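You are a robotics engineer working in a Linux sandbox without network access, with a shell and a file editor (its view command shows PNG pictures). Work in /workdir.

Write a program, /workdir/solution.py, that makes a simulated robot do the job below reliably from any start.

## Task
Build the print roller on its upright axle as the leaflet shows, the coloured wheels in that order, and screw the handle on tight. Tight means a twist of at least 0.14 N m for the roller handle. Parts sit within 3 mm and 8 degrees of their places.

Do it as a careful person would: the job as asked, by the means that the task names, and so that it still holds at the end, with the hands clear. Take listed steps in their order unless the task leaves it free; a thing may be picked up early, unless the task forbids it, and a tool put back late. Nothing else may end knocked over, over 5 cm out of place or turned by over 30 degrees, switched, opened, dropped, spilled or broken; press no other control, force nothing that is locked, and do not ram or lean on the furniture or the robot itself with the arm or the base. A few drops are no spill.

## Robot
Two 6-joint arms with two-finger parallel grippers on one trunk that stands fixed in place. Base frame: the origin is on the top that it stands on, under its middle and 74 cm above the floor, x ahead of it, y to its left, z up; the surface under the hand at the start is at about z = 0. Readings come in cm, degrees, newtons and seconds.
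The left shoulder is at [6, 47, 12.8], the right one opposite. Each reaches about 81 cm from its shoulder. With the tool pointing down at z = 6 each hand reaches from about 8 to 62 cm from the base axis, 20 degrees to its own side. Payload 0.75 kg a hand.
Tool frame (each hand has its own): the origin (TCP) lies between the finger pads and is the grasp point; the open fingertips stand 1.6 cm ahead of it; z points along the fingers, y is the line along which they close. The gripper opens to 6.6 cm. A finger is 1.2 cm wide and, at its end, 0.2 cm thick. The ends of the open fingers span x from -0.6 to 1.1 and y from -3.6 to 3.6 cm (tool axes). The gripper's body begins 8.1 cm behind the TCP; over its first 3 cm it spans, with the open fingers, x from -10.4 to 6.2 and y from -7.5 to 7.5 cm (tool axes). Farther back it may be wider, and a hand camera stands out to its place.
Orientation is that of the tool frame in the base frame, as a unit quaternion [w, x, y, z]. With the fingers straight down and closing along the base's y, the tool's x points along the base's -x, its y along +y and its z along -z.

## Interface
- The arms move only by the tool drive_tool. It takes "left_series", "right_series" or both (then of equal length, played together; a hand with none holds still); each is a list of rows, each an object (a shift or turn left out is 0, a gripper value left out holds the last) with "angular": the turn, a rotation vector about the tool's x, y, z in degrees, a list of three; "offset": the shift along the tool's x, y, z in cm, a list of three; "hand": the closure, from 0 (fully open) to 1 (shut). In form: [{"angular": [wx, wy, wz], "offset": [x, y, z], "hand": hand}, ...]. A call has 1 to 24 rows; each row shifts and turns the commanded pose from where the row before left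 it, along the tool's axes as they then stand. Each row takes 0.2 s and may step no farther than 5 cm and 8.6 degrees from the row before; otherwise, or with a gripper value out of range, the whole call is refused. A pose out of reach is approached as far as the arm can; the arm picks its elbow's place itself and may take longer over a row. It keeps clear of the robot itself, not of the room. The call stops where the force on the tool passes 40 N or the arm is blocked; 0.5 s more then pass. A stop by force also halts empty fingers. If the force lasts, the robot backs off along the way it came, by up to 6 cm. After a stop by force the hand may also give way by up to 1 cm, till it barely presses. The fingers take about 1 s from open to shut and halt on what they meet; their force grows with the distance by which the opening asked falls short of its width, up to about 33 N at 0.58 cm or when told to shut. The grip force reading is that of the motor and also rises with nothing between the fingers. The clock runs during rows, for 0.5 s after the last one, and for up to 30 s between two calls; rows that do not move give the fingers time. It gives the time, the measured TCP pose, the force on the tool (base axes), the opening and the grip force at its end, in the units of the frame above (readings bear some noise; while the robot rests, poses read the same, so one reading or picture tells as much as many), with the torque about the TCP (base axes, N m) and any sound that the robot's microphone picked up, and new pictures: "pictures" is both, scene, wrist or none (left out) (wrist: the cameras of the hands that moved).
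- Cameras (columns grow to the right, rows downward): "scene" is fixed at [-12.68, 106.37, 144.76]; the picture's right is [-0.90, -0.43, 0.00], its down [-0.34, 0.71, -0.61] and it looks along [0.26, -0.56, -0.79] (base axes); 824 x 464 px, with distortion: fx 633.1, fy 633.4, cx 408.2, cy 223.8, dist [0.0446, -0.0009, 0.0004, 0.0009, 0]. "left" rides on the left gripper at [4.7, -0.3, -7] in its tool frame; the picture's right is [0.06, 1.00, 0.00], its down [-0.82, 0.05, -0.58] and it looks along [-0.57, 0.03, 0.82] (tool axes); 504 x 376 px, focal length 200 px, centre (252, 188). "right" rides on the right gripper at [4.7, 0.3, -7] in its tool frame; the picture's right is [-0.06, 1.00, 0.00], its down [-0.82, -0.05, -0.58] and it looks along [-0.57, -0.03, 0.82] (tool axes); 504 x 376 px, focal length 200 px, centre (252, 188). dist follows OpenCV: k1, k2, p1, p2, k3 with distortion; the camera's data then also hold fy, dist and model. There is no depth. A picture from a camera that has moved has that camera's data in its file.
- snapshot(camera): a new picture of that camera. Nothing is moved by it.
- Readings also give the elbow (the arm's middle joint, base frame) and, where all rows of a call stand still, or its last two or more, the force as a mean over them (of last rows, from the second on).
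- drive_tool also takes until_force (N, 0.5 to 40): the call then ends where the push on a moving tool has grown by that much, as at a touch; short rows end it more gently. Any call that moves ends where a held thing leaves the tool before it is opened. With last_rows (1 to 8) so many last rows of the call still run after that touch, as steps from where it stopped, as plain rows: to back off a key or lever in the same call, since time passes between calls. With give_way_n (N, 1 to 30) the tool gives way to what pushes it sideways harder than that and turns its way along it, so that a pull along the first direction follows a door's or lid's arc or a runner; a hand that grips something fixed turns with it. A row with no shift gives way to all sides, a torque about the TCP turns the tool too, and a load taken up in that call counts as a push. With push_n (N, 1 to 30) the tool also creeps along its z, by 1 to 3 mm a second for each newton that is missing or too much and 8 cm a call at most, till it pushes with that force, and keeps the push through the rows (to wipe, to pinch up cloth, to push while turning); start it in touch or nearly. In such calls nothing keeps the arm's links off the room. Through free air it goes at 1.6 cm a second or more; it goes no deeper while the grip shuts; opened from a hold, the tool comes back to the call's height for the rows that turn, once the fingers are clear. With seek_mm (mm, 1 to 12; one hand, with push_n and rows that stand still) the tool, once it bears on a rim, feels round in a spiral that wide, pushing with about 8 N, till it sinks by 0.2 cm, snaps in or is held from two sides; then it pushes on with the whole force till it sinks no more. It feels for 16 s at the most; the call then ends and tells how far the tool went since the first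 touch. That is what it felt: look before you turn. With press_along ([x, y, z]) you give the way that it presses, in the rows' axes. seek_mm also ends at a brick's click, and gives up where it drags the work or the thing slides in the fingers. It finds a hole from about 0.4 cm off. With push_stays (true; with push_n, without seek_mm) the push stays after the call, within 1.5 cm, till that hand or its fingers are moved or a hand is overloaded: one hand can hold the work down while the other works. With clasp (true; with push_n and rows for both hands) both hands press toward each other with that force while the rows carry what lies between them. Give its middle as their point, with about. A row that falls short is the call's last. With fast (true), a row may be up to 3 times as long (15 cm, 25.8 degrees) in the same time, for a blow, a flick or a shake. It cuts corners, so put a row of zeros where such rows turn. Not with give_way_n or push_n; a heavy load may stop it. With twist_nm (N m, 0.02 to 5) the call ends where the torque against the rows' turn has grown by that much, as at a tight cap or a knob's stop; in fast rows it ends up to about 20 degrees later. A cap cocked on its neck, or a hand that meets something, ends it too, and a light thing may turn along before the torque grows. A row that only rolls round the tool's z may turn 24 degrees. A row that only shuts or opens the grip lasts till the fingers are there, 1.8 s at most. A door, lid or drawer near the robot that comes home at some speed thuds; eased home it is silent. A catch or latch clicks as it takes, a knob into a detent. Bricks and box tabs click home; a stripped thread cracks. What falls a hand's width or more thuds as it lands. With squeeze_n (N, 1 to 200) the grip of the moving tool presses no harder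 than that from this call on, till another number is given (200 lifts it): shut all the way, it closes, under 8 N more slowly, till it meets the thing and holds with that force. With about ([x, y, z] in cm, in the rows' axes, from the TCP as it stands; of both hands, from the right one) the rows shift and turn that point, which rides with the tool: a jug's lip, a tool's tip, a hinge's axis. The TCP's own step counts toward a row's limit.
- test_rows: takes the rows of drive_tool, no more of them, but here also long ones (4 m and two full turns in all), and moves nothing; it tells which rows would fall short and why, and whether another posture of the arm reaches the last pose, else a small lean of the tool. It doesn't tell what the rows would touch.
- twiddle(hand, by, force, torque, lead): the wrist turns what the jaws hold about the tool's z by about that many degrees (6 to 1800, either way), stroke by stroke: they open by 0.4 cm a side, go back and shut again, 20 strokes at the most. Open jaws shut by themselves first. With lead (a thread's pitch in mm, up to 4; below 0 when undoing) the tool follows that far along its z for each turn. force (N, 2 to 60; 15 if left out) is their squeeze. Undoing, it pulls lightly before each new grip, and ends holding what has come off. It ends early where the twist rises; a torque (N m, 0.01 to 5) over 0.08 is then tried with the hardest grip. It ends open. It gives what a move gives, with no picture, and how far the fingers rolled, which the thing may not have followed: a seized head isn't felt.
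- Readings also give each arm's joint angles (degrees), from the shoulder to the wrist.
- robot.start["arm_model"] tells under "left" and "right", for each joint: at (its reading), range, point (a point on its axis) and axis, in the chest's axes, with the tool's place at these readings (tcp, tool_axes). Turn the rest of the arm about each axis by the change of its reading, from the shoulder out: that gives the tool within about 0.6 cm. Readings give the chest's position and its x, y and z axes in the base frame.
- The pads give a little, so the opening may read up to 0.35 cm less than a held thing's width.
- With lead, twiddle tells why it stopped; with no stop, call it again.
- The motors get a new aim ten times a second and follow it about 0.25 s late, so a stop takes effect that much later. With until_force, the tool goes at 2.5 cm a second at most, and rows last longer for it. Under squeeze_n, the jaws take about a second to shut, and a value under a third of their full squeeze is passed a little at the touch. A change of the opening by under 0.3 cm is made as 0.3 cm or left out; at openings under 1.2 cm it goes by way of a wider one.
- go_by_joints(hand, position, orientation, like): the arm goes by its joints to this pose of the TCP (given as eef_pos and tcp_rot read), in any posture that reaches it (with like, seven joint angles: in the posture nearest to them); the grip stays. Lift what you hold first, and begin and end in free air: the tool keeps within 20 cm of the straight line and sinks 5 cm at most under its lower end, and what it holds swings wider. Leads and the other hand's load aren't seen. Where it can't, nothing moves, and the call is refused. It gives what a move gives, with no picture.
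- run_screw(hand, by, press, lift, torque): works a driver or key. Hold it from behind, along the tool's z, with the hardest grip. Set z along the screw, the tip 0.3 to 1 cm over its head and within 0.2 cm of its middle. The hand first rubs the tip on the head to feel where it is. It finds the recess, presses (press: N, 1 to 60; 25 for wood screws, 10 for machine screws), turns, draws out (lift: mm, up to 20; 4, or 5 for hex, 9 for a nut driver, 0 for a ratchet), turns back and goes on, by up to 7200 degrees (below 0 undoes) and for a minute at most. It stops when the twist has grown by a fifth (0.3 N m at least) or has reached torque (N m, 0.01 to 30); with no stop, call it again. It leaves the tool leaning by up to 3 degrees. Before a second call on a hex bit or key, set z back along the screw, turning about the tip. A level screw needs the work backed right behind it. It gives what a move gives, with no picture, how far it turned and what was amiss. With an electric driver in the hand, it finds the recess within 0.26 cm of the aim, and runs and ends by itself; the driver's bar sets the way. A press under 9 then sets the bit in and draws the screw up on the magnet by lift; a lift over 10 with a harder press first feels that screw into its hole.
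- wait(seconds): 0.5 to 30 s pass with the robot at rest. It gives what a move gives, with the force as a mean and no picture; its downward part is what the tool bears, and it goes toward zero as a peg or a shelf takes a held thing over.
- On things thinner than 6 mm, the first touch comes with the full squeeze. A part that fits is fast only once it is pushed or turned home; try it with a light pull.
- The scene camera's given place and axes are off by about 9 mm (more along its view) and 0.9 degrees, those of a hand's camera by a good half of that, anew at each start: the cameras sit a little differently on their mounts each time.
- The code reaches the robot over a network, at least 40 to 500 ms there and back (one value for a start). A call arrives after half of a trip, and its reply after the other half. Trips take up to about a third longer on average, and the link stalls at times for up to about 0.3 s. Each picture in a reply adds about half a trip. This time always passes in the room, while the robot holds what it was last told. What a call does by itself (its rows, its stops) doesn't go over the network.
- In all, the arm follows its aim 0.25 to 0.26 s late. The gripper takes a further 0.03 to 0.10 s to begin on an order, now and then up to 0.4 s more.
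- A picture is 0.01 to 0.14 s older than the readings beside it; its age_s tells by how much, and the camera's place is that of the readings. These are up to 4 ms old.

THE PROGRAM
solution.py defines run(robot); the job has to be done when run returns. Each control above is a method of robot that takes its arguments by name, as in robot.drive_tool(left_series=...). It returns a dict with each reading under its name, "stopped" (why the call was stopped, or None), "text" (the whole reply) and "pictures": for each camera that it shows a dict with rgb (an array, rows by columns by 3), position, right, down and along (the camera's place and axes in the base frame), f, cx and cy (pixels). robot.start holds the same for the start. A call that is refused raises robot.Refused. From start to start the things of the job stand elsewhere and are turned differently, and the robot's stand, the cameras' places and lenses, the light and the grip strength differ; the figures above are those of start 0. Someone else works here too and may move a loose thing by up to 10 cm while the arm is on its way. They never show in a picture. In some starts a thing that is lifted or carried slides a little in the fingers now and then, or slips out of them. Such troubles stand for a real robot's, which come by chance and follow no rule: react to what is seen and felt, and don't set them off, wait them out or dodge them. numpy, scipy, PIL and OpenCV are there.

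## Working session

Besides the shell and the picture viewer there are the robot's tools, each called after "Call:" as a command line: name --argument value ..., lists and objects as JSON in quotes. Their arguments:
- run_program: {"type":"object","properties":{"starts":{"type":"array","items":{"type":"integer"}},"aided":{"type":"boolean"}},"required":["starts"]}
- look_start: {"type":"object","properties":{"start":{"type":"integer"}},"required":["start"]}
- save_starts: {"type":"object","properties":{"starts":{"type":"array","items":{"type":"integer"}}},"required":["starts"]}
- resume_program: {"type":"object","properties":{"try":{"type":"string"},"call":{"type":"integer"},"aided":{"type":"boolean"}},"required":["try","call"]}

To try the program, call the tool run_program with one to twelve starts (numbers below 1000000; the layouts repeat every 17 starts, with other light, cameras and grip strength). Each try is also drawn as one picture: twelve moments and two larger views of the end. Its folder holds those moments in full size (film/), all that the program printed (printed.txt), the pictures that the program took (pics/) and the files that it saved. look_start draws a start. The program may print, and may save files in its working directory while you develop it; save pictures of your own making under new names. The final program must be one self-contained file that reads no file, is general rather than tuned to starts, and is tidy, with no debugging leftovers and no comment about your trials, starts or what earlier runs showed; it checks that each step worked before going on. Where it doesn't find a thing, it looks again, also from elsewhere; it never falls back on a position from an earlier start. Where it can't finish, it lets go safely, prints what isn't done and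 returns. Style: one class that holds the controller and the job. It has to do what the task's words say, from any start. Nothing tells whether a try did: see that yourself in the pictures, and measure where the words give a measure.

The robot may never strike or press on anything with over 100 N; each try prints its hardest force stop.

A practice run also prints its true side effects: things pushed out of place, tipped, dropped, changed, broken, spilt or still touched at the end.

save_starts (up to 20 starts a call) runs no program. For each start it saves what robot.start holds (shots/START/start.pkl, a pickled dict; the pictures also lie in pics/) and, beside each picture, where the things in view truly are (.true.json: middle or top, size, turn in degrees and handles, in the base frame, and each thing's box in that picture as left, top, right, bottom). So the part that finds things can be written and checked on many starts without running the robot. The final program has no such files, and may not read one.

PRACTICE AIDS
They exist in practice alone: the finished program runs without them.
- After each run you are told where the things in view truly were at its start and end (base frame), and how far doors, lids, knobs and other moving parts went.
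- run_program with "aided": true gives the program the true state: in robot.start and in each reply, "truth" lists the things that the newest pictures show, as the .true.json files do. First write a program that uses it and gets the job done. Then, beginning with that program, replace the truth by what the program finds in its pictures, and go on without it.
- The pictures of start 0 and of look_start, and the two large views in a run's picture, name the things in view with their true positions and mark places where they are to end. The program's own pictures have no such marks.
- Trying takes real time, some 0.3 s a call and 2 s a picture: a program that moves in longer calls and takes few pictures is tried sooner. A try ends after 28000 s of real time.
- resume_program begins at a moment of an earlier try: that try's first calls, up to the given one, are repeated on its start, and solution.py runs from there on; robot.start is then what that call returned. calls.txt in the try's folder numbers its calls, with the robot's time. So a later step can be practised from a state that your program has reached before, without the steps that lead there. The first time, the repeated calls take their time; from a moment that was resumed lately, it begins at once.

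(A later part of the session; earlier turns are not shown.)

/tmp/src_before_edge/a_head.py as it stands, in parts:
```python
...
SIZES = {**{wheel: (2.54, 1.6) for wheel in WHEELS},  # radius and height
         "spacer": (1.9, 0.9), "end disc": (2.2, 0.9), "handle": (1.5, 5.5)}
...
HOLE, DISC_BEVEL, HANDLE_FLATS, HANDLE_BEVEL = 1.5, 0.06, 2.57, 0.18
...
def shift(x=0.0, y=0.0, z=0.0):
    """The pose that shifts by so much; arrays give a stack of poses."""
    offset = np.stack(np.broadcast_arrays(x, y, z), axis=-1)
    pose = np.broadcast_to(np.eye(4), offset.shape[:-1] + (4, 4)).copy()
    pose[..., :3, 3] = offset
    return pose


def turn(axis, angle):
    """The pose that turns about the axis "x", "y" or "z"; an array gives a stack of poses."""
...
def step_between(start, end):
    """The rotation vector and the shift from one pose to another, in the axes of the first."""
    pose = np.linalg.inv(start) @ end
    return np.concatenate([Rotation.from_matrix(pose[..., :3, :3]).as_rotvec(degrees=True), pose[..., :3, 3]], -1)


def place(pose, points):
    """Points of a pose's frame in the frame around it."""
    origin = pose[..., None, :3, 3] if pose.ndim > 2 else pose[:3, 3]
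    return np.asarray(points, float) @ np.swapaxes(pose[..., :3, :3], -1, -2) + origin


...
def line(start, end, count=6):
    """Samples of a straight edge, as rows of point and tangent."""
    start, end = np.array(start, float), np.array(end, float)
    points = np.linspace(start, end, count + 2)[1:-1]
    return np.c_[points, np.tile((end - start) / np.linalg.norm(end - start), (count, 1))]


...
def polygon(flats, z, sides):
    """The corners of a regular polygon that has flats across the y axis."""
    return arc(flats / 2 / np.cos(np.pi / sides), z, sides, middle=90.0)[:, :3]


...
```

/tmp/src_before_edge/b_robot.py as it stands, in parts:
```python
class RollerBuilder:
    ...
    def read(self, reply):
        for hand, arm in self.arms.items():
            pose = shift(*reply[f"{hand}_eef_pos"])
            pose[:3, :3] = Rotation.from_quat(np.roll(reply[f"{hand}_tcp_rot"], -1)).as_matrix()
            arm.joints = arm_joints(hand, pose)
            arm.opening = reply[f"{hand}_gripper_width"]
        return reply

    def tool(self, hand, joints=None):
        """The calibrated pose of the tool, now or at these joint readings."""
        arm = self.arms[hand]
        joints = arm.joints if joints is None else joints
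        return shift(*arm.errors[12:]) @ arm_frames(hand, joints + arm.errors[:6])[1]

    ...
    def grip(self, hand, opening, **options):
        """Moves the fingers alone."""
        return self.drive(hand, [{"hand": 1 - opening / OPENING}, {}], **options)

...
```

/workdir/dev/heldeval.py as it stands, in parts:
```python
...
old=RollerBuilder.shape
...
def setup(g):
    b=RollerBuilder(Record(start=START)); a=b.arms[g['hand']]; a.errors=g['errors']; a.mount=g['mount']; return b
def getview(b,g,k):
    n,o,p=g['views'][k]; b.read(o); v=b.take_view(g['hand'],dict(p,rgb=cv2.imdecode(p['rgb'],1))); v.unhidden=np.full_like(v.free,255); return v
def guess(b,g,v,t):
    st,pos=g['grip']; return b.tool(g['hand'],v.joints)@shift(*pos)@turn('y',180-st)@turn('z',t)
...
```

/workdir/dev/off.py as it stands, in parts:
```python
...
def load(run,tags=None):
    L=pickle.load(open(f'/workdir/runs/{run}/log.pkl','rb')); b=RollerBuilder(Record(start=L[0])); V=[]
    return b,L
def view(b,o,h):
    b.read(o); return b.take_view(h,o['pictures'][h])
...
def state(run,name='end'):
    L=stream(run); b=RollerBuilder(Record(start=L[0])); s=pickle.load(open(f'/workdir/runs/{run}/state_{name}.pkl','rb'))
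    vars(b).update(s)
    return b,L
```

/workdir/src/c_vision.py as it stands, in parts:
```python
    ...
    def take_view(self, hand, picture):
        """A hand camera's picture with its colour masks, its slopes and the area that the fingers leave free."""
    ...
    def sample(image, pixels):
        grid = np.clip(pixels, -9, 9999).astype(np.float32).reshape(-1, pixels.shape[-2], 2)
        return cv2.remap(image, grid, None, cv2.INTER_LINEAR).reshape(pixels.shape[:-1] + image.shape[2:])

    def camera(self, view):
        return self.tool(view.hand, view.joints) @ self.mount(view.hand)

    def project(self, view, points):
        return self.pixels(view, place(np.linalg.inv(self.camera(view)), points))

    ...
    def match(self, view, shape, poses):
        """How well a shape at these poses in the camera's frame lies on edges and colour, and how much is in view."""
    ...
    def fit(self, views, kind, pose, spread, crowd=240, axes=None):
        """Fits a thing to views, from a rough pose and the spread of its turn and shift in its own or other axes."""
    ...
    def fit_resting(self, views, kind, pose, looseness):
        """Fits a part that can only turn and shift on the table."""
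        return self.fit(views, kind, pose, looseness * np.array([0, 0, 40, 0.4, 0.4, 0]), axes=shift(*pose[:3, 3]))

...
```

View /tmp/a.png

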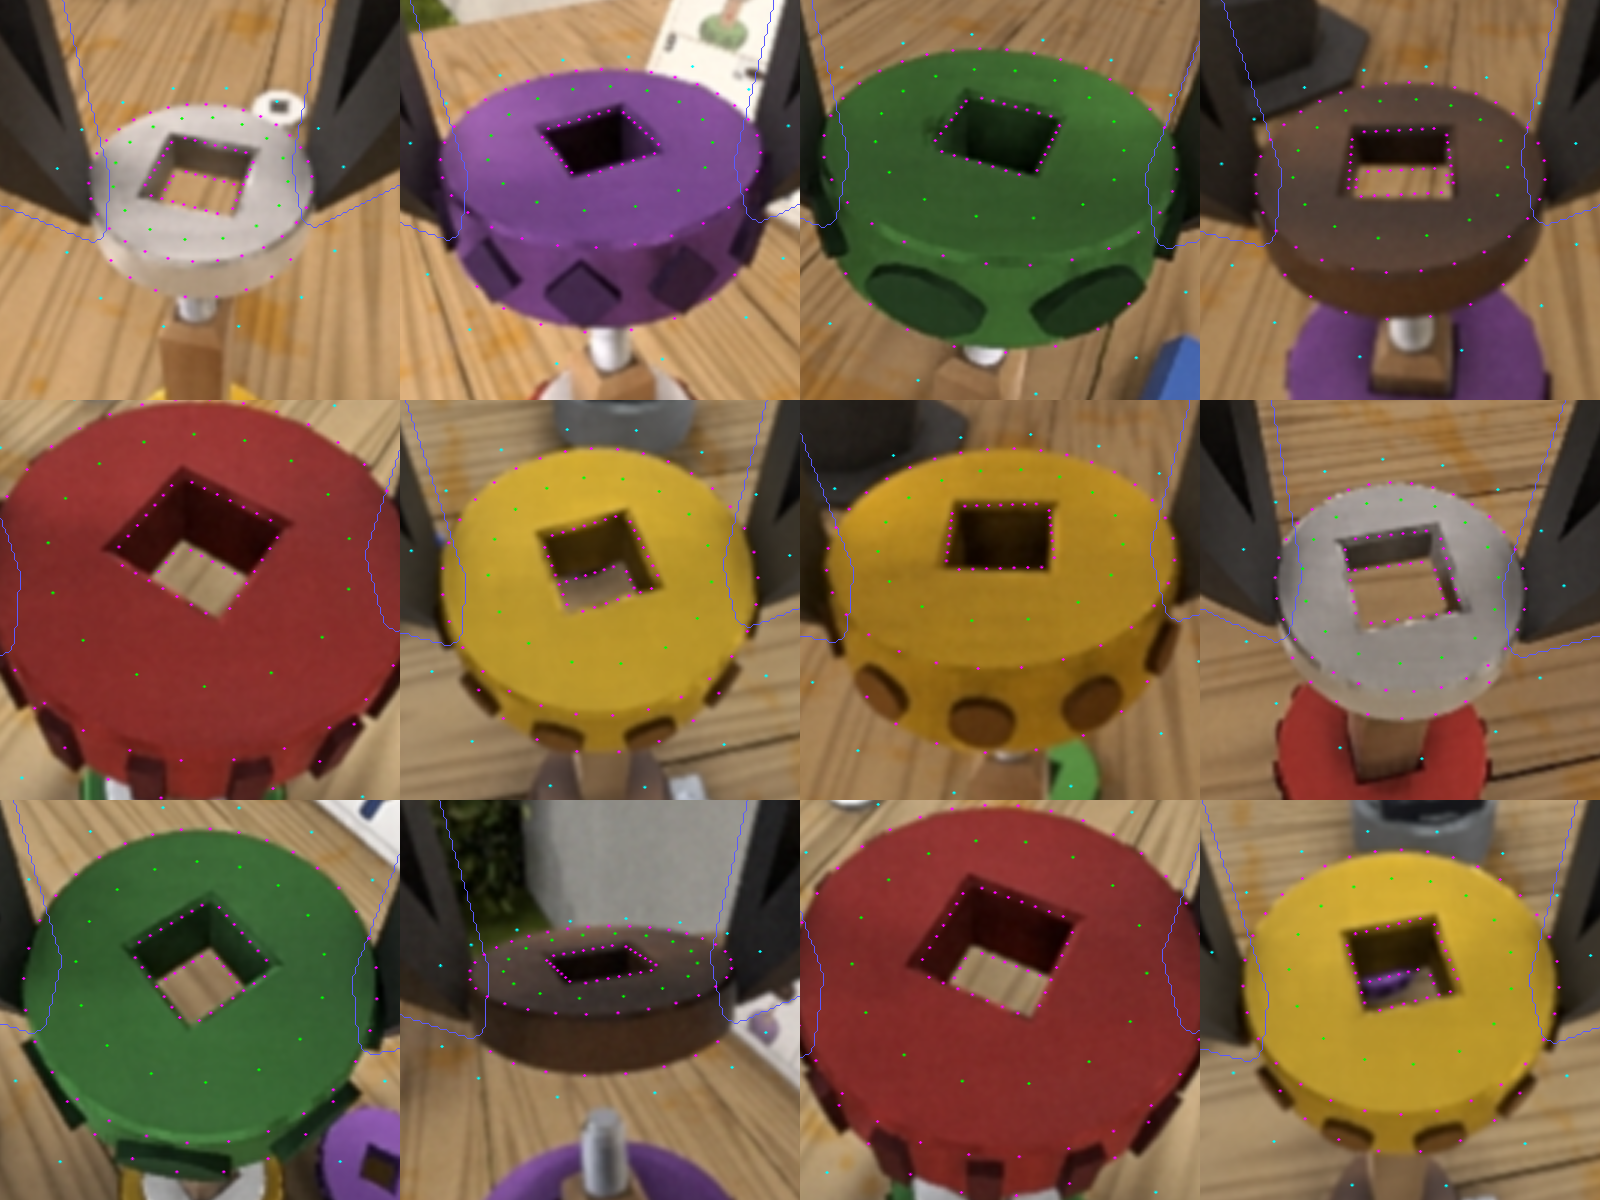

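```bash
cd /workdir; cat > dev/heldeval2.py <<'E'
import sys; sys.path.insert(0,'/workdir/dev')
from heldeval import *
def variant(mouth,zs,lower):
    def sh(kind,eye):
        s=old(kind,eye); h=SIZES[kind][1]; top=np.copysign(h/2,eye[2])
        c=polygon(mouth,top*(1-2*zs/h),4); s.edges=np.r_[s.edges[:40],np.vstack([line(c[i-1],c[i],7) for i in range(4)])]
        if lower:
            c=polygon(lower,-top*(1-DISC_BEVEL/h),4); e=np.vstack([line(c[i-1],c[i],7) for i in range(4)])
            cross=e[:,:2]+(eye[:2]-e[:,:2])*h/abs(eye[2]+top)
            s.edges=np.r_[s.edges,e[abs(cross).max(1)<HOLE/2-0.05]]
        return s
    return sh
V={'old':variant(1.5,.03,0),'1.56':variant(1.56,.02,0),'1.62':variant(1.62,0,0),'1.5+l':variant(1.5,.03,1.5),'1.56+l':variant(1.56,.02,1.5),'1.62+l':variant(1.62,0,1.5)}
if __name__=='__main__':
    part=int(sys.argv[1]); res=[]
    for gi,g in list(enumerate(G))[part::2]:
        if g['kind']!='spacer' and gi%4>1 or abs(g['grip'][0])>60: continue
        b=setup(g); R={}
        for k in range(len(g['views'])):
            v=getview(b,g,k)
            if k==0:
                b.shape=V['1.56+l']
                f=max((b.fit([v],g['kind'],guess(b,g,v,t),(1,1,5,.1,.1,.1)) for t in range(0,90,15)),key=lambda f:f.score)
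                t0=step_between(guess(b,g,v,0),f.pose)[2]
            for name,sh in V.items():
                b.shape=sh
                F=[b.fit([v],g['kind'],guess(b,g,v,t0+t),(1,1,2.5,.1,.1,.1)) for t in (-6,6)]
                R.setdefault(name,[]).append([(step_between(guess(b,g,v,t0),f.pose)[2],f.edges) for f in F])
        res.append((gi,g['run'],g['kind'],g['grip'][0],R))
    pickle.dump(res,open(f'/tmp/heldres{part}.pkl','wb'))
E
(OMP_NUM_THREADS=1 python dev/heldeval2.py 0 & OMP_NUM_THREADS=1 python dev/heldeval2.py 1; wait); cat > /tmp/r.py <<'E'
import pickle,numpy as np
res=sum((pickle.load(open(f'/tmp/heldres{p}.pkl','rb')) for p in (0,1)),[])
for kinds in (['spacer'],['end disc'],['yellow wheel','green wheel','red wheel','purple wheel']):
    r=[x for x in res if x[2] in kinds and len(x[4]['old'])==3]; print(kinds,len(r))
    for name in r[0][4]:
        A=np.array([x[4][name] for x in r]); T=A[...,0].reshape(len(r),-1)
        sp=np.ptp(T,axis=1); print('  %-7s edges %.3f spread median %.1f p90 %.1f max %.1f  >6: %d'%(name,A[...,1].mean(),np.median(sp),np.percentile(sp,90),sp.max(),(sp>6).sum()))
E
python /tmp/r.py
```

```text
['spacer'] 90
  old     edges 0.663 spread median 9.3 p90 12.5 max 17.8  >6: 86
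  1.56    edges 0.660 spread median 9.9 p90 13.0 max 18.5  >6: 84
  1.62    edges 0.650 spread median 9.7 p90 12.9 max 18.0  >6: 86
  1.5+l   edges 0.659 spread median 8.8 p90 12.0 max 18.6  >6: 84
  1.56+l  edges 0.656 spread median 8.9 p90 12.2 max 18.1  >6: 81
  1.62+l  edges 0.646 spread median 8.9 p90 11.9 max 13.8  >6: 86
['end disc'] 21
  old     edges 0.587 spread median 9.8 p90 11.5 max 13.4  >6: 21
  1.56    edges 0.580 spread median 10.8 p90 11.9 max 15.0  >6: 19
  1.62    edges 0.574 spread median 11.1 p90 12.1 max 16.4  >6: 20
  1.5+l   edges 0.599 spread median 9.6 p90 11.0 max 11.9  >6: 19
  1.56+l  edges 0.594 spread median 9.6 p90 11.2 max 12.3  >6: 20
  1.62+l  edges 0.591 spread median 9.7 p90 11.5 max 12.0  >6: 19
['yellow wheel', 'green wheel', 'red wheel', 'purple wheel'] 59
  old     edges 0.676 spread median 9.0 p90 11.0 max 12.8  >6: 56
  1.56    edges 0.666 spread median 9.5 p90 11.4 max 12.7  >6: 58
  1.62    edges 0.651 spread median 9.8 p90 11.8 max 12.8  >6: 59
  1.5+l   edges 0.676 spread median 9.1 p90 10.9 max 12.7  >6: 57
  1.56+l  edges 0.667 spread median 9.0 p90 11.2 max 12.6  >6: 56
  1.62+l  edges 0.653 spread median 9.0 p90 10.9 max 12.9  >6: 54
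```

```bash
cd /workdir; cat > dev/heldeval3.py <<'E'
import sys; sys.path.insert(0,'/workdir/dev')
from heldeval import *
def hole_turn(b,view,kind,pose,power=2,ring=0):
    x,y=np.meshgrid(*[np.linspace(-1.2,1.2,49)]*2)
    top=np.copysign(SIZES[kind][1]/2,(np.linalg.inv(pose)@b.camera(view))[2,3])
    plan=b.sample(view.rgb,b.project(view,place(pose,np.dstack([x,y,0*x+top]))))
    slope=cv2.Sobel(plan,-1,1,0)+1j*cv2.Sobel(plan,-1,0,1)
    slope=slope[(np.hypot(x,y)<1.2)&(np.hypot(x,y)>ring)]
    s=np.sum(np.exp(4j*np.angle(slope))*abs(slope)**power)
    return np.degrees(np.angle(s))/4,abs(s)/np.sum(abs(slope)**power)
if __name__=='__main__':
    part=int(sys.argv[1]); res=[]
    for gi,g in list(enumerate(G))[part::2]:
        if abs(g['grip'][0])>60: continue
        b=setup(g); R=[]
        for k in range(len(g['views'])):
            v=getview(b,g,k); b.shape=new
            if k==0:
                f=max((b.fit([v],g['kind'],guess(b,g,v,t),(1,1,12,.1,.1,.1)) for t in range(0,90,22)),key=lambda f:f.score)
                t0=step_between(guess(b,g,v,0),f.pose)[2]
            b.shape=old; fo=b.fit([v],g['kind'],guess(b,g,v,t0),(1,1,15,.1,.1,.1),600)
            b.shape=new; fn=b.fit([v],g['kind'],guess(b,g,v,t0),(1,1,15,.1,.1,.1),600)
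            to,tn=(step_between(guess(b,g,v,t0),f.pose)[2] for f in (fo,fn))
            H=[hole_turn(b,v,g['kind'],fo.pose,p,r) for p,r in ((1,0),(2,0),(1,.6),(2,.6))]
            R.append([to,tn]+[to+h[0] for h in H]+[H[1][1]])
        res.append((gi,g['run'],g['kind'],g['grip'][0],np.array(R),t0))
    pickle.dump(res,open(f'/tmp/heldres{part}.pkl','wb'))
E
(OMP_NUM_THREADS=1 python dev/heldeval3.py 0 & OMP_NUM_THREADS=1 python dev/heldeval3.py 1; wait); cat > /tmp/r.py <<'E'
import pickle,numpy as np
np.set_printoptions(precision=1,suppress=True,linewidth=190)
res=sum((pickle.load(open(f'/tmp/heldres{p}.pkl','rb')) for p in (0,1)),[])
for kinds in (['spacer'],['end disc'],['yellow wheel','green wheel','red wheel','purple wheel']):
    r=[x for x in res if x[2] in kinds and len(x[4])==3]; print(kinds,len(r))
    A=np.array([x[4] for x in r])
    for i,name in enumerate(['old','new','p1','p2','p1r','p2r']):
        sp=np.ptp(A[...,i],axis=1); d=abs(A[...,i]-A[...,1]).ravel(); print('  %-7s spread median %.1f p90 %.1f max %.1f  >4: %d | vs new median %.1f p90 %.1f max %.1f'%(name,np.median(sp),np.percentile(sp,90),sp.max(),(sp>4).sum(),np.median(d),np.percentile(d,90),d.max()))
for x in res:
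    if len(x[4])==3 and np.ptp(x[4][:,:6])>7: print(x[:4],x[4].T.round(1).tolist())
E
python /tmp/r.py
```

```text
['spacer'] 90
  old     spread median 3.1 p90 6.9 max 13.5  >4: 31 | vs new median 0.3 p90 1.6 max 8.7
  new     spread median 3.0 p90 6.2 max 14.2  >4: 26 | vs new median 0.0 p90 0.0 max 0.0
  p1      spread median 1.3 p90 3.6 max 7.6  >4: 8 | vs new median 1.2 p90 3.8 max 8.9
  p2      spread median 1.2 p90 3.1 max 11.5  >4: 5 | vs new median 1.2 p90 3.6 max 13.9
  p1r     spread median 1.2 p90 3.0 max 8.7  >4: 2 | vs new median 1.2 p90 3.5 max 8.0
  p2r     spread median 1.1 p90 2.7 max 9.4  >4: 3 | vs new median 1.1 p90 3.6 max 8.0
['end disc'] 35
  old     spread median 2.3 p90 8.7 max 14.7  >4: 14 | vs new median 0.3 p90 3.3 max 21.9
  new     spread median 2.2 p90 6.8 max 14.5  >4: 11 | vs new median 0.0 p90 0.0 max 0.0
  p1      spread median 1.7 p90 3.7 max 6.1  >4: 3 | vs new median 1.3 p90 4.9 max 11.6
  p2      spread median 1.2 p90 4.3 max 7.4  >4: 4 | vs new median 1.3 p90 4.8 max 11.7
  p1r     spread median 1.1 p90 2.2 max 4.8  >4: 1 | vs new median 1.3 p90 4.6 max 11.7
  p2r     spread median 1.2 p90 3.1 max 7.9  >4: 3 | vs new median 1.5 p90 4.5 max 12.0
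['yellow wheel', 'green wheel', 'red wheel', 'purple wheel'] 116
  old     spread median 2.6 p90 5.8 max 9.0  >4: 38 | vs new median 0.2 p90 2.1 max 8.7
  new     spread median 2.4 p90 5.1 max 8.0  >4: 31 | vs new median 0.0 p90 0.0 max 0.0
  p1      spread median 1.0 p90 2.5 max 5.6  >4: 1 | vs new median 1.4 p90 3.4 max 5.9
  p2      spread median 0.9 p90 2.5 max 4.8  >4: 2 | vs new median 1.3 p90 3.3 max 6.2
  p1r     spread median 1.0 p90 2.2 max 6.1  >4: 1 | vs new median 1.4 p90 3.3 max 5.3
  p2r     spread median 1.1 p90 2.3 max 5.2  >4: 3 | vs new median 1.5 p90 3.3 max 6.0
(14, '024_start21', 'spacer', -2.78) [[0.1, -8.4, -8.0], [-2.0, -7.9, -7.9], [-5.3, -4.2, -4.3], [-4.5, -4.3, -4.5], [-5.1, -4.1, -4.1], [-4.5, -4.3, -4.3], [0.7, 0.8, 0.7]]
(16, '024_start21', 'end disc', -22.62) [[-4.7, 1.1, 3.0], [0.5, 1.0, -0.4], [-1.2, -1.5, -1.7], [-1.4, -1.6, -2.0], [-1.6, -1.5, -1.3], [-1.7, -1.7, -1.7], [0.9, 0.7, 0.7]]
(18, '024_start28', 'spacer', -13.24) [[0.1, 6.0, -0.2], [-0.2, -1.8, 1.0], [0.6, 1.2, -0.2], [0.0, 1.0, -0.2], [0.8, 1.2, 0.3], [0.2, 1.0, 0.2], [0.8, 0.8, 0.8]]
(24, '024_start28', 'end disc', 31.92) [[-0.0, 9.9, 0.9], [0.2, 1.3, 0.9], [2.5, 1.8, 0.3], [1.8, 1.6, 0.1], [1.4, 1.5, 0.3], [1.4, 1.5, 0.0], [0.7, 0.8, 0.9]]
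(38, '025_start21', 'end disc', -22.7) [[-2.4, 2.5, -4.4], [-0.5, 0.7, 6.7], [1.8, 1.3, 0.2], [1.4, 1.3, 0.0], [1.7, 1.5, 0.2], [1.4, 1.5, -0.1], [0.8, 0.8, 0.8]]
(70, '025_start47', 'spacer', -30.85) [[0.0, -1.3, -7.4], [0.1, -1.2, -7.5], [-4.4, -2.7, -3.3], [-4.3, -2.5, -2.8], [-1.9, -1.0, -1.4], [-1.8, -1.0, -1.2], [0.7, 0.7, 0.7]]
(138, '026_start2', 'spacer', -31.31) [[-2.8, -3.3, -3.6], [-2.5, -3.2, -3.5], [4.0, -0.9, 0.5], [2.6, -0.3, -0.0], [2.6, -1.1, 0.2], [1.8, -0.3, -0.1], [0.7, 0.6, 0.6]]
(150, '026_start4', 'red wheel', -21.48) [[-1.8, 6.2, 3.4], [-1.9, 6.1, 3.4], [2.9, 1.9, 1.5], [2.4, 2.1, 1.4], [2.9, 2.0, 1.3], [2.4, 2.1, 1.3], [0.8, 0.8, 0.8]]
(156, '026_start5', 'spacer', -4.15) [[1.2, -5.6, -0.3], [1.4, -4.8, -0.2], [-1.3, 1.1, 0.1], [-0.7, 1.6, -0.6], [-0.3, 0.2, 0.2], [-0.4, 0.3, -0.7], [0.7, 0.6, 0.6]]
(162, '026_start5', 'end disc', -31.98) [[0.2, 6.2, 14.9], [-0.5, 6.0, 14.0], [5.0, 4.6, 4.6], [4.7, 4.3, 4.4], [4.9, 4.3, 4.4], [4.7, 4.0, 4.1], [0.8, 0.8, 0.7]]
(172, '033_start300', 'spacer', -12.76) [[3.8, 1.9, -3.1], [3.9, 2.0, -3.3], [-1.1, -1.7, -2.3], [-1.6, -1.8, -2.4], [-0.9, -1.9, -2.4], [-1.6, -2.0, -2.4], [0.8, 0.7, 0.8]]
(176, '033_start300', 'spacer', -39.77) [[1.5, -3.9, -3.1], [1.8, -3.9, -3.0], [-5.9, -4.4, -4.6], [-5.1, -5.0, -5.6], [-5.8, -4.8, -5.5], [-5.1, -5.1, -6.0], [0.8, 0.8, 0.8]]
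(178, '033_start300', 'end disc', 32.19) [[4.7, 8.9, 3.0], [0.7, 6.5, 3.0], [3.0, 0.5, 1.4], [2.3, 1.7, 1.5], [1.8, 1.5, 1.3], [2.0, 2.0, 1.5], [0.7, 0.8, 0.8]]
(184, '033_start301', 'spacer', -4.52) [[-4.5, 8.4, 9.0], [-4.8, 8.7, 9.3], [0.3, 6.2, 6.6], [0.4, 7.5, 7.5], [-0.3, 7.9, 8.5], [0.1, 8.8, 9.5], [0.6, 0.5, 0.5]]
(218, '033_start306', 'yellow wheel', -3.84) [[-7.1, 0.5, 1.5], [-4.4, 0.5, 0.9], [-2.8, -0.3, -0.9], [-3.3, -1.0, -1.4], [-2.9, -0.7, -0.8], [-3.4, -1.2, -1.3], [0.8, 0.7, 0.7]]
(260, '033_start311', 'green wheel', -4.45) [[6.4, -2.6, 2.9], [5.9, 3.0, 3.2], [1.2, 3.2, 4.2], [1.6, 3.2, 4.7], [1.3, 3.4, 4.0], [1.1, 3.4, 4.7], [0.6, 0.7, 0.6]]
(1, '024_start11', 'spacer', -12.67) [[1.1, -2.8, -6.8], [1.2, -3.4, -6.9], [-2.4, -2.0, -3.1], [-3.0, -2.7, -3.6], [-2.4, -2.1, -3.3], [-3.0, -2.9, -3.9], [0.8, 0.8, 0.7]]
(3, '024_start11', 'spacer', -22.5) [[-1.3, 4.9, -3.3], [-0.8, 3.3, -3.1], [-0.3, 1.9, 0.7], [-0.3, 2.2, 0.7], [-0.1, 2.6, 1.1], [-0.3, 2.8, 1.1], [0.8, 0.7, 0.7]]
(7, '024_start11', 'end disc', 31.94) [[-1.3, 5.4, -4.0], [-0.8, 1.4, -0.5], [1.0, -1.5, -0.4], [-0.3, -0.9, -1.0], [-0.4, -1.0, -0.8], [-0.7, -0.8, -1.1], [0.7, 0.7, 0.8]]
(21, '024_start28', 'red wheel', -3.38) [[-0.3, -4.9, -6.1], [-0.5, 0.8, 1.2], [-2.1, -2.1, -2.0], [-2.2, -2.1, -2.0], [-1.5, -2.7, -2.2], [-1.4, -2.8, -1.8], [0.8, 0.8, 0.8]]
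(35, '025_start21', 'red wheel', -22.6) [[-0.1, 2.9, 6.3], [-0.1, 2.8, -2.4], [2.9, 1.7, 1.5], [2.7, 2.1, 1.7], [2.8, 1.9, 1.7], [2.7, 2.1, 1.7], [0.8, 0.9, 0.8]]
(45, '025_start24', 'purple wheel', -31.47) [[-0.1, -4.2, -6.9], [0.0, -4.7, -7.0], [-3.3, -5.4, -6.3], [-2.2, -5.3, -6.2], [-3.1, -4.9, -6.1], [-2.1, -5.1, -6.1], [0.8, 0.7, 0.7]]
(75, '025_start50', 'green wheel', -3.96) [[0.2, -5.7, -5.1], [-0.6, -7.3, -6.1], [-2.8, -5.3, -5.4], [-2.8, -5.6, -5.6], [-2.1, -4.2, -4.5], [-2.0, -4.4, -4.2], [0.7, 0.7, 0.7]]
(81, '025_start50', 'end disc', 18.12) [[-0.9, -1.5, -5.8], [-0.3, -8.6, -5.9], [-7.3, -9.0, -7.7], [-6.4, -7.0, -7.6], [-6.4, -7.6, -7.9], [-6.1, -6.4, -7.6], [0.7, 0.6, 0.8]]
(103, '026_start0', 'spacer', -3.03) [[3.3, 4.1, 3.9], [0.1, 4.3, 4.1], [0.5, 8.1, 6.5], [1.4, 7.5, 5.9], [3.0, 6.5, 5.1], [3.3, 5.7, 4.5], [0.6, 0.5, 0.5]]
(111, '026_start0', 'spacer', 17.67) [[6.2, 0.6, -2.0], [6.4, -1.2, -1.9], [-0.0, -5.8, -1.3], [-0.8, -3.8, -1.1], [-0.5, -2.1, -1.1], [-1.0, -1.4, -1.0], [0.7, 0.6, 0.8]]
(117, '026_start0', 'end disc', -13.29) [[5.6, 4.5, 5.1], [-0.5, 4.4, 5.7], [-0.1, 3.6, 2.1], [-1.4, 3.6, 1.7], [4.2, 3.8, 3.2], [4.7, 3.9, 2.4], [0.6, 0.8, 0.7]]
(181, '033_start301', 'spacer', -4.73) [[2.3, 7.9, 8.6], [2.5, 7.9, 2.8], [1.1, -0.3, 2.2], [1.1, -0.3, 1.9], [0.8, -0.1, 1.9], [1.0, -0.0, 1.7], [0.7, 0.6, 0.6]]
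(197, '033_start303', 'spacer', -12.53) [[-5.5, 2.1, -2.0], [0.0, 2.2, -3.0], [1.9, 1.5, -0.5], [1.9, -0.3, -1.3], [1.9, 3.1, 0.8], [2.0, 2.0, 0.4], [0.7, 0.3, 0.4]]
(205, '033_start304', 'spacer', -3.28) [[-1.6, -2.1, 3.9], [-1.4, -2.2, -4.8], [-0.6, 6.1, 4.1], [0.2, 11.7, 7.2], [0.4, -0.4, 1.4], [0.7, -1.8, 2.2], [0.8, 0.3, 0.3]]
(217, '033_start305', 'end disc', -4.05) [[-0.0, 0.7, 0.3], [-0.3, 0.5, -2.3], [0.2, 1.8, 6.3], [0.2, 1.8, 7.6], [2.4, 2.0, 6.8], [1.8, 2.0, 9.7], [0.7, 0.6, 0.3]]
(225, '033_start306', 'end disc', -13.34) [[-2.3, 1.6, 0.7], [-0.1, -1.4, 1.2], [-6.4, -1.6, -3.1], [-8.0, -1.8, -3.6], [-2.0, -1.7, -1.6], [-2.7, -1.5, -1.4], [0.5, 0.8, 0.6]]
(233, '033_start307', 'end disc', -21.22) [[0.2, -0.9, -1.5], [0.1, -0.9, -4.3], [-4.9, -4.3, -4.5], [-5.2, -3.6, -3.8], [-4.9, -4.0, -4.5], [-7.0, -2.9, -3.5], [0.6, 0.8, 0.8]]
(257, '033_start310', 'end disc', -22.62) [[-2.5, 0.1, 5.1], [0.2, 0.3, 4.4], [0.6, -0.1, 0.2], [0.5, -0.3, 0.2], [0.5, 0.2, 0.4], [0.6, -0.1, 0.2], [0.9, 0.7, 0.7]]
(259, '033_start311', 'spacer', -3.45) [[2.2, 4.7, -2.2], [2.3, 4.7, -2.2], [1.6, 4.9, 5.0], [2.2, 5.4, 5.0], [2.5, 3.4, 3.0], [2.5, 3.5, 2.8], [0.6, 0.6, 0.6]]
(261, '033_start311', 'spacer', -3.26) [[-0.2, -3.7, 4.7], [1.2, -0.4, 5.0], [3.4, 3.0, 2.1], [2.9, 2.9, 1.8], [3.2, 2.6, 3.1], [2.9, 2.6, 3.0], [0.7, 0.6, 0.6]]
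(265, '033_start311', 'end disc', -31.48) [[4.8, 2.6, -8.8], [-0.3, 2.3, 13.1], [2.7, 1.9, 1.6], [2.6, 1.6, 1.5], [2.6, 2.1, 1.5], [2.3, 1.6, 1.3], [0.8, 0.8, 0.8]]
```

```bash
cd /workdir; cat > dev/heldeval4.py <<'E'
import sys,re; sys.path.insert(0,'/workdir/dev')
from off import *
def hole_turn(b,view,kind,pose,ring=.6):
    x,y=np.meshgrid(*[np.linspace(-1.2,1.2,49)]*2)
    top=np.copysign(SIZES[kind][1]/2,(np.linalg.inv(pose)@b.camera(view))[2,3])
    plan=b.sample(view.rgb,b.project(view,place(pose,np.dstack([x,y,0*x+top]))))
    slope=cv2.Sobel(plan,-1,1,0)+1j*cv2.Sobel(plan,-1,0,1)
    slope=slope[(np.hypot(x,y)<1.2)&(np.hypot(x,y)>ring)]
    s=np.sum(np.exp(4j*np.angle(slope))*abs(slope))
    return np.degrees(np.angle(s))/4,abs(s)/np.sum(abs(slope))
res=[]
for f in sorted(glob.glob('/workdir/runs/02[4-9]_*/state_end.pkl')+glob.glob('/workdir/runs/033*/state_end.pkl'))[int(sys.argv[1])::2]:
    run=f.split('/')[-2]; b,L=state(run); byn={o.get('n'):o for o in L}; stage=None
    def getv(n):
        o=byn[n]; b.read(o if f'{hand}_eef_pos' in o else byn[n-1]); return b.take_view(hand,o['pictures'][hand])
    for l in open(f'/workdir/runs/{run}/out.txt'):
        m=re.match(r'\[(\d+)\] TAKE (.*?) \[(.*?)\] (left|right).*pitch (\S+)',l)
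        if m: kind,hand,pos,pitch=m.group(2),m.group(4),[float(x) for x in m.group(3).split()],float(m.group(5)); stage=0 if kind!='handle' and pos[2]<1 else None
        if stage is None: continue
        m=re.match(r'\[(\d+)\] (height|gripped|load) ',l)
        if not m: continue
        n=int(m.group(1))
        if m.group(2)=='height':
            v=getv(n); p=b.fit_resting([v],kind,shift(*pos),1.0).pose; p=b.fit_resting([v],kind,p,.4).pose
            p=b.fit([v],kind,p,(0,0,3,.25,.25,.2),600,shift(*p[:3,3])).pose; t,c=hole_turn(b,v,kind,p); row=[t,c]; p=p@turn('z',t)
        elif m.group(2)=='gripped': b.read(byn[n]); grip=np.linalg.inv(b.tool(hand))@p; grip[1,3]=0
        elif stage<3:
            v=getv(n); v.unhidden=np.full_like(v.free,255); before=b.tool(hand,v.joints)@grip
            fit=b.fit([v],kind,before,(1,1,2.5,.1,.1,.1),600); t,c=hole_turn(b,v,kind,fit.pose); d=step_between(before,fit.pose)[2]
            row+=[d,d+t,c]; stage+=1
            if stage==3: res.append((run,kind,pitch,row))
pickle.dump(res,open(f'/tmp/heldres{sys.argv[1]}.pkl','wb'))
E
(OMP_NUM_THREADS=1 python dev/heldeval4.py 0 & OMP_NUM_THREADS=1 python dev/heldeval4.py 1; wait); cat > /tmp/r.py <<'E'
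import pickle,numpy as np
np.set_printoptions(precision=1,suppress=True,linewidth=190)
res=sum((pickle.load(open(f'/tmp/heldres{p}.pkl','rb')) for p in (0,1)),[])
for p in sorted(set(round(x[2]) for x in res)):
    A=np.array([x[3] for x in res if round(x[2])==p]); 
    rms=lambda a:'%.1f/%.1f'%(np.median(abs(a)),abs(a).max())
    print(p,len(A),'table corr',rms(A[:,0]),'coh %.2f min %.2f'%(A[:,1].mean(),A[:,1].min()),'| fit',[rms(A[:,i]) for i in (2,5,8)],'| hole',[rms(A[:,i]) for i in (3,6,9)],'coh min %.2f'%A[:,[4,7,10]].min())
for x in res:
    if max(abs(np.array(x[3])[[3,6,9]]))>5: print(x[:3],np.round(x[3],1))
E
python /tmp/r.py
```

```text
Traceback (most recent call last):
  File "/workdir/dev/heldeval4.py", line 26, in <module>
    elif m.group(2)=='gripped': b.read(byn[n]); grip=np.linalg.inv(b.tool(hand))@p; grip[1,3]=0
                                                                                 ^
NameError: name 'p' is not defined. Did you mean: 'np'?
Traceback (most recent call last):
  File "/workdir/dev/heldeval4.py", line 26, in <module>
    elif m.group(2)=='gripped': b.read(byn[n]); grip=np.linalg.inv(b.tool(hand))@p; grip[1,3]=0
                                                                                 ^
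NameError: name 'p' is not defined. Did you mean: 'np'?
Traceback (most recent call last):
  File "/tmp/r.py", line 4, in <module>
    for p in sorted(set(round(x[2]) for x in res)):
                    ~~~^^^^^^^^^^^^^^^^^^^^^^^^^^
  File "/tmp/r.py", line 4, in <genexpr>
    for p in sorted(set(round(x[2]) for x in res)):
                        ~~~~~^^^^^^
TypeError: type str doesn't define __round__ method
```

```bash
cd /workdir; python - <<'E'
s=open('dev/heldeval4.py').read()
s=s.replace("(height|gripped|load) ","(confirm|gripped|load) ").replace("if m.group(2)=='height':\n            v=getv(n)","if m.group(2)=='confirm':\n            if hand not in byn[n]['pictures']: stage=None; continue\n            v=getv(n)")
open('dev/heldeval4.py','w').write(s)
E
(OMP_NUM_THREADS=1 python dev/heldeval4.py 0 & OMP_NUM_THREADS=1 python dev/heldeval4.py 1; wait); python /tmp/r.py
```

```text
-40 11 table corr 1.2/3.7 coh 0.76 min 0.64 | fit ['1.2/2.9', '0.9/1.4', '1.3/3.1'] | hole ['0.9/3.4', '1.0/2.8', '0.8/2.0'] coh min 0.51
-31 17 table corr 1.3/7.4 coh 0.76 min 0.62 | fit ['0.9/3.3', '0.5/2.2', '0.8/3.0'] | hole ['0.5/2.5', '1.3/6.3', '0.8/5.6'] coh min 0.43
-22 54 table corr 1.1/6.6 coh 0.74 min 0.59 | fit ['0.5/3.4', '1.1/5.9', '0.8/4.0'] | hole ['0.6/3.0', '0.8/3.4', '0.6/3.1'] coh min 0.47
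-13 35 table corr 1.2/5.0 coh 0.75 min 0.61 | fit ['0.9/4.5', '1.1/2.8', '1.0/5.5'] | hole ['0.6/3.8', '0.7/6.0', '0.6/5.4'] coh min 0.35
-4 114 table corr 0.9/4.2 coh 0.75 min 0.61 | fit ['0.8/5.5', '0.9/3.7', '0.8/4.1'] | hole ['0.8/2.7', '0.6/5.7', '0.7/5.9'] coh min 0.27
18 3 table corr 1.9/3.9 coh 0.72 min 0.59 | fit ['0.4/1.5', '0.7/1.5', '1.0/1.1'] | hole ['0.6/1.3', '0.3/1.7', '0.3/0.7'] coh min 0.43
32 7 table corr 1.9/4.0 coh 0.69 min 0.63 | fit ['0.4/1.3', '0.4/1.3', '0.6/1.6'] | hole ['0.8/1.0', '1.0/1.7', '0.9/1.6'] coh min 0.55
('033_start301', 'spacer', -31.0) [1.3 0.8 1.3 2.4 0.8 1.9 6.3 0.6 2.7 5.6 0.6]
('033_start301', 'spacer', -4.0) [-0.   0.7 -5.5 -2.2  0.5  1.7  5.7  0.4  1.8  5.9  0.4]
('033_start305', 'end disc', -4.0) [ 3.   0.6 -0.7  0.6  0.5 -0.8  0.2  0.4 -2.2  5.   0.3]
('026_start1', 'spacer', -13.0) [ 0.2  0.8  0.8  1.7  0.6  2.8  6.   0.5 -1.7  5.4  0.5]/workdir/dev/heldeval4.py:10: RuntimeWarning: invalid value encountered in scalar divide
  return np.degrees(np.angle(s))/4,abs(s)/np.sum(abs(slope))
/workdir/dev/heldeval4.py:10: RuntimeWarning: invalid value encountered in scalar divide
  return np.degrees(np.angle(s))/4,abs(s)/np.sum(abs(slope))
```

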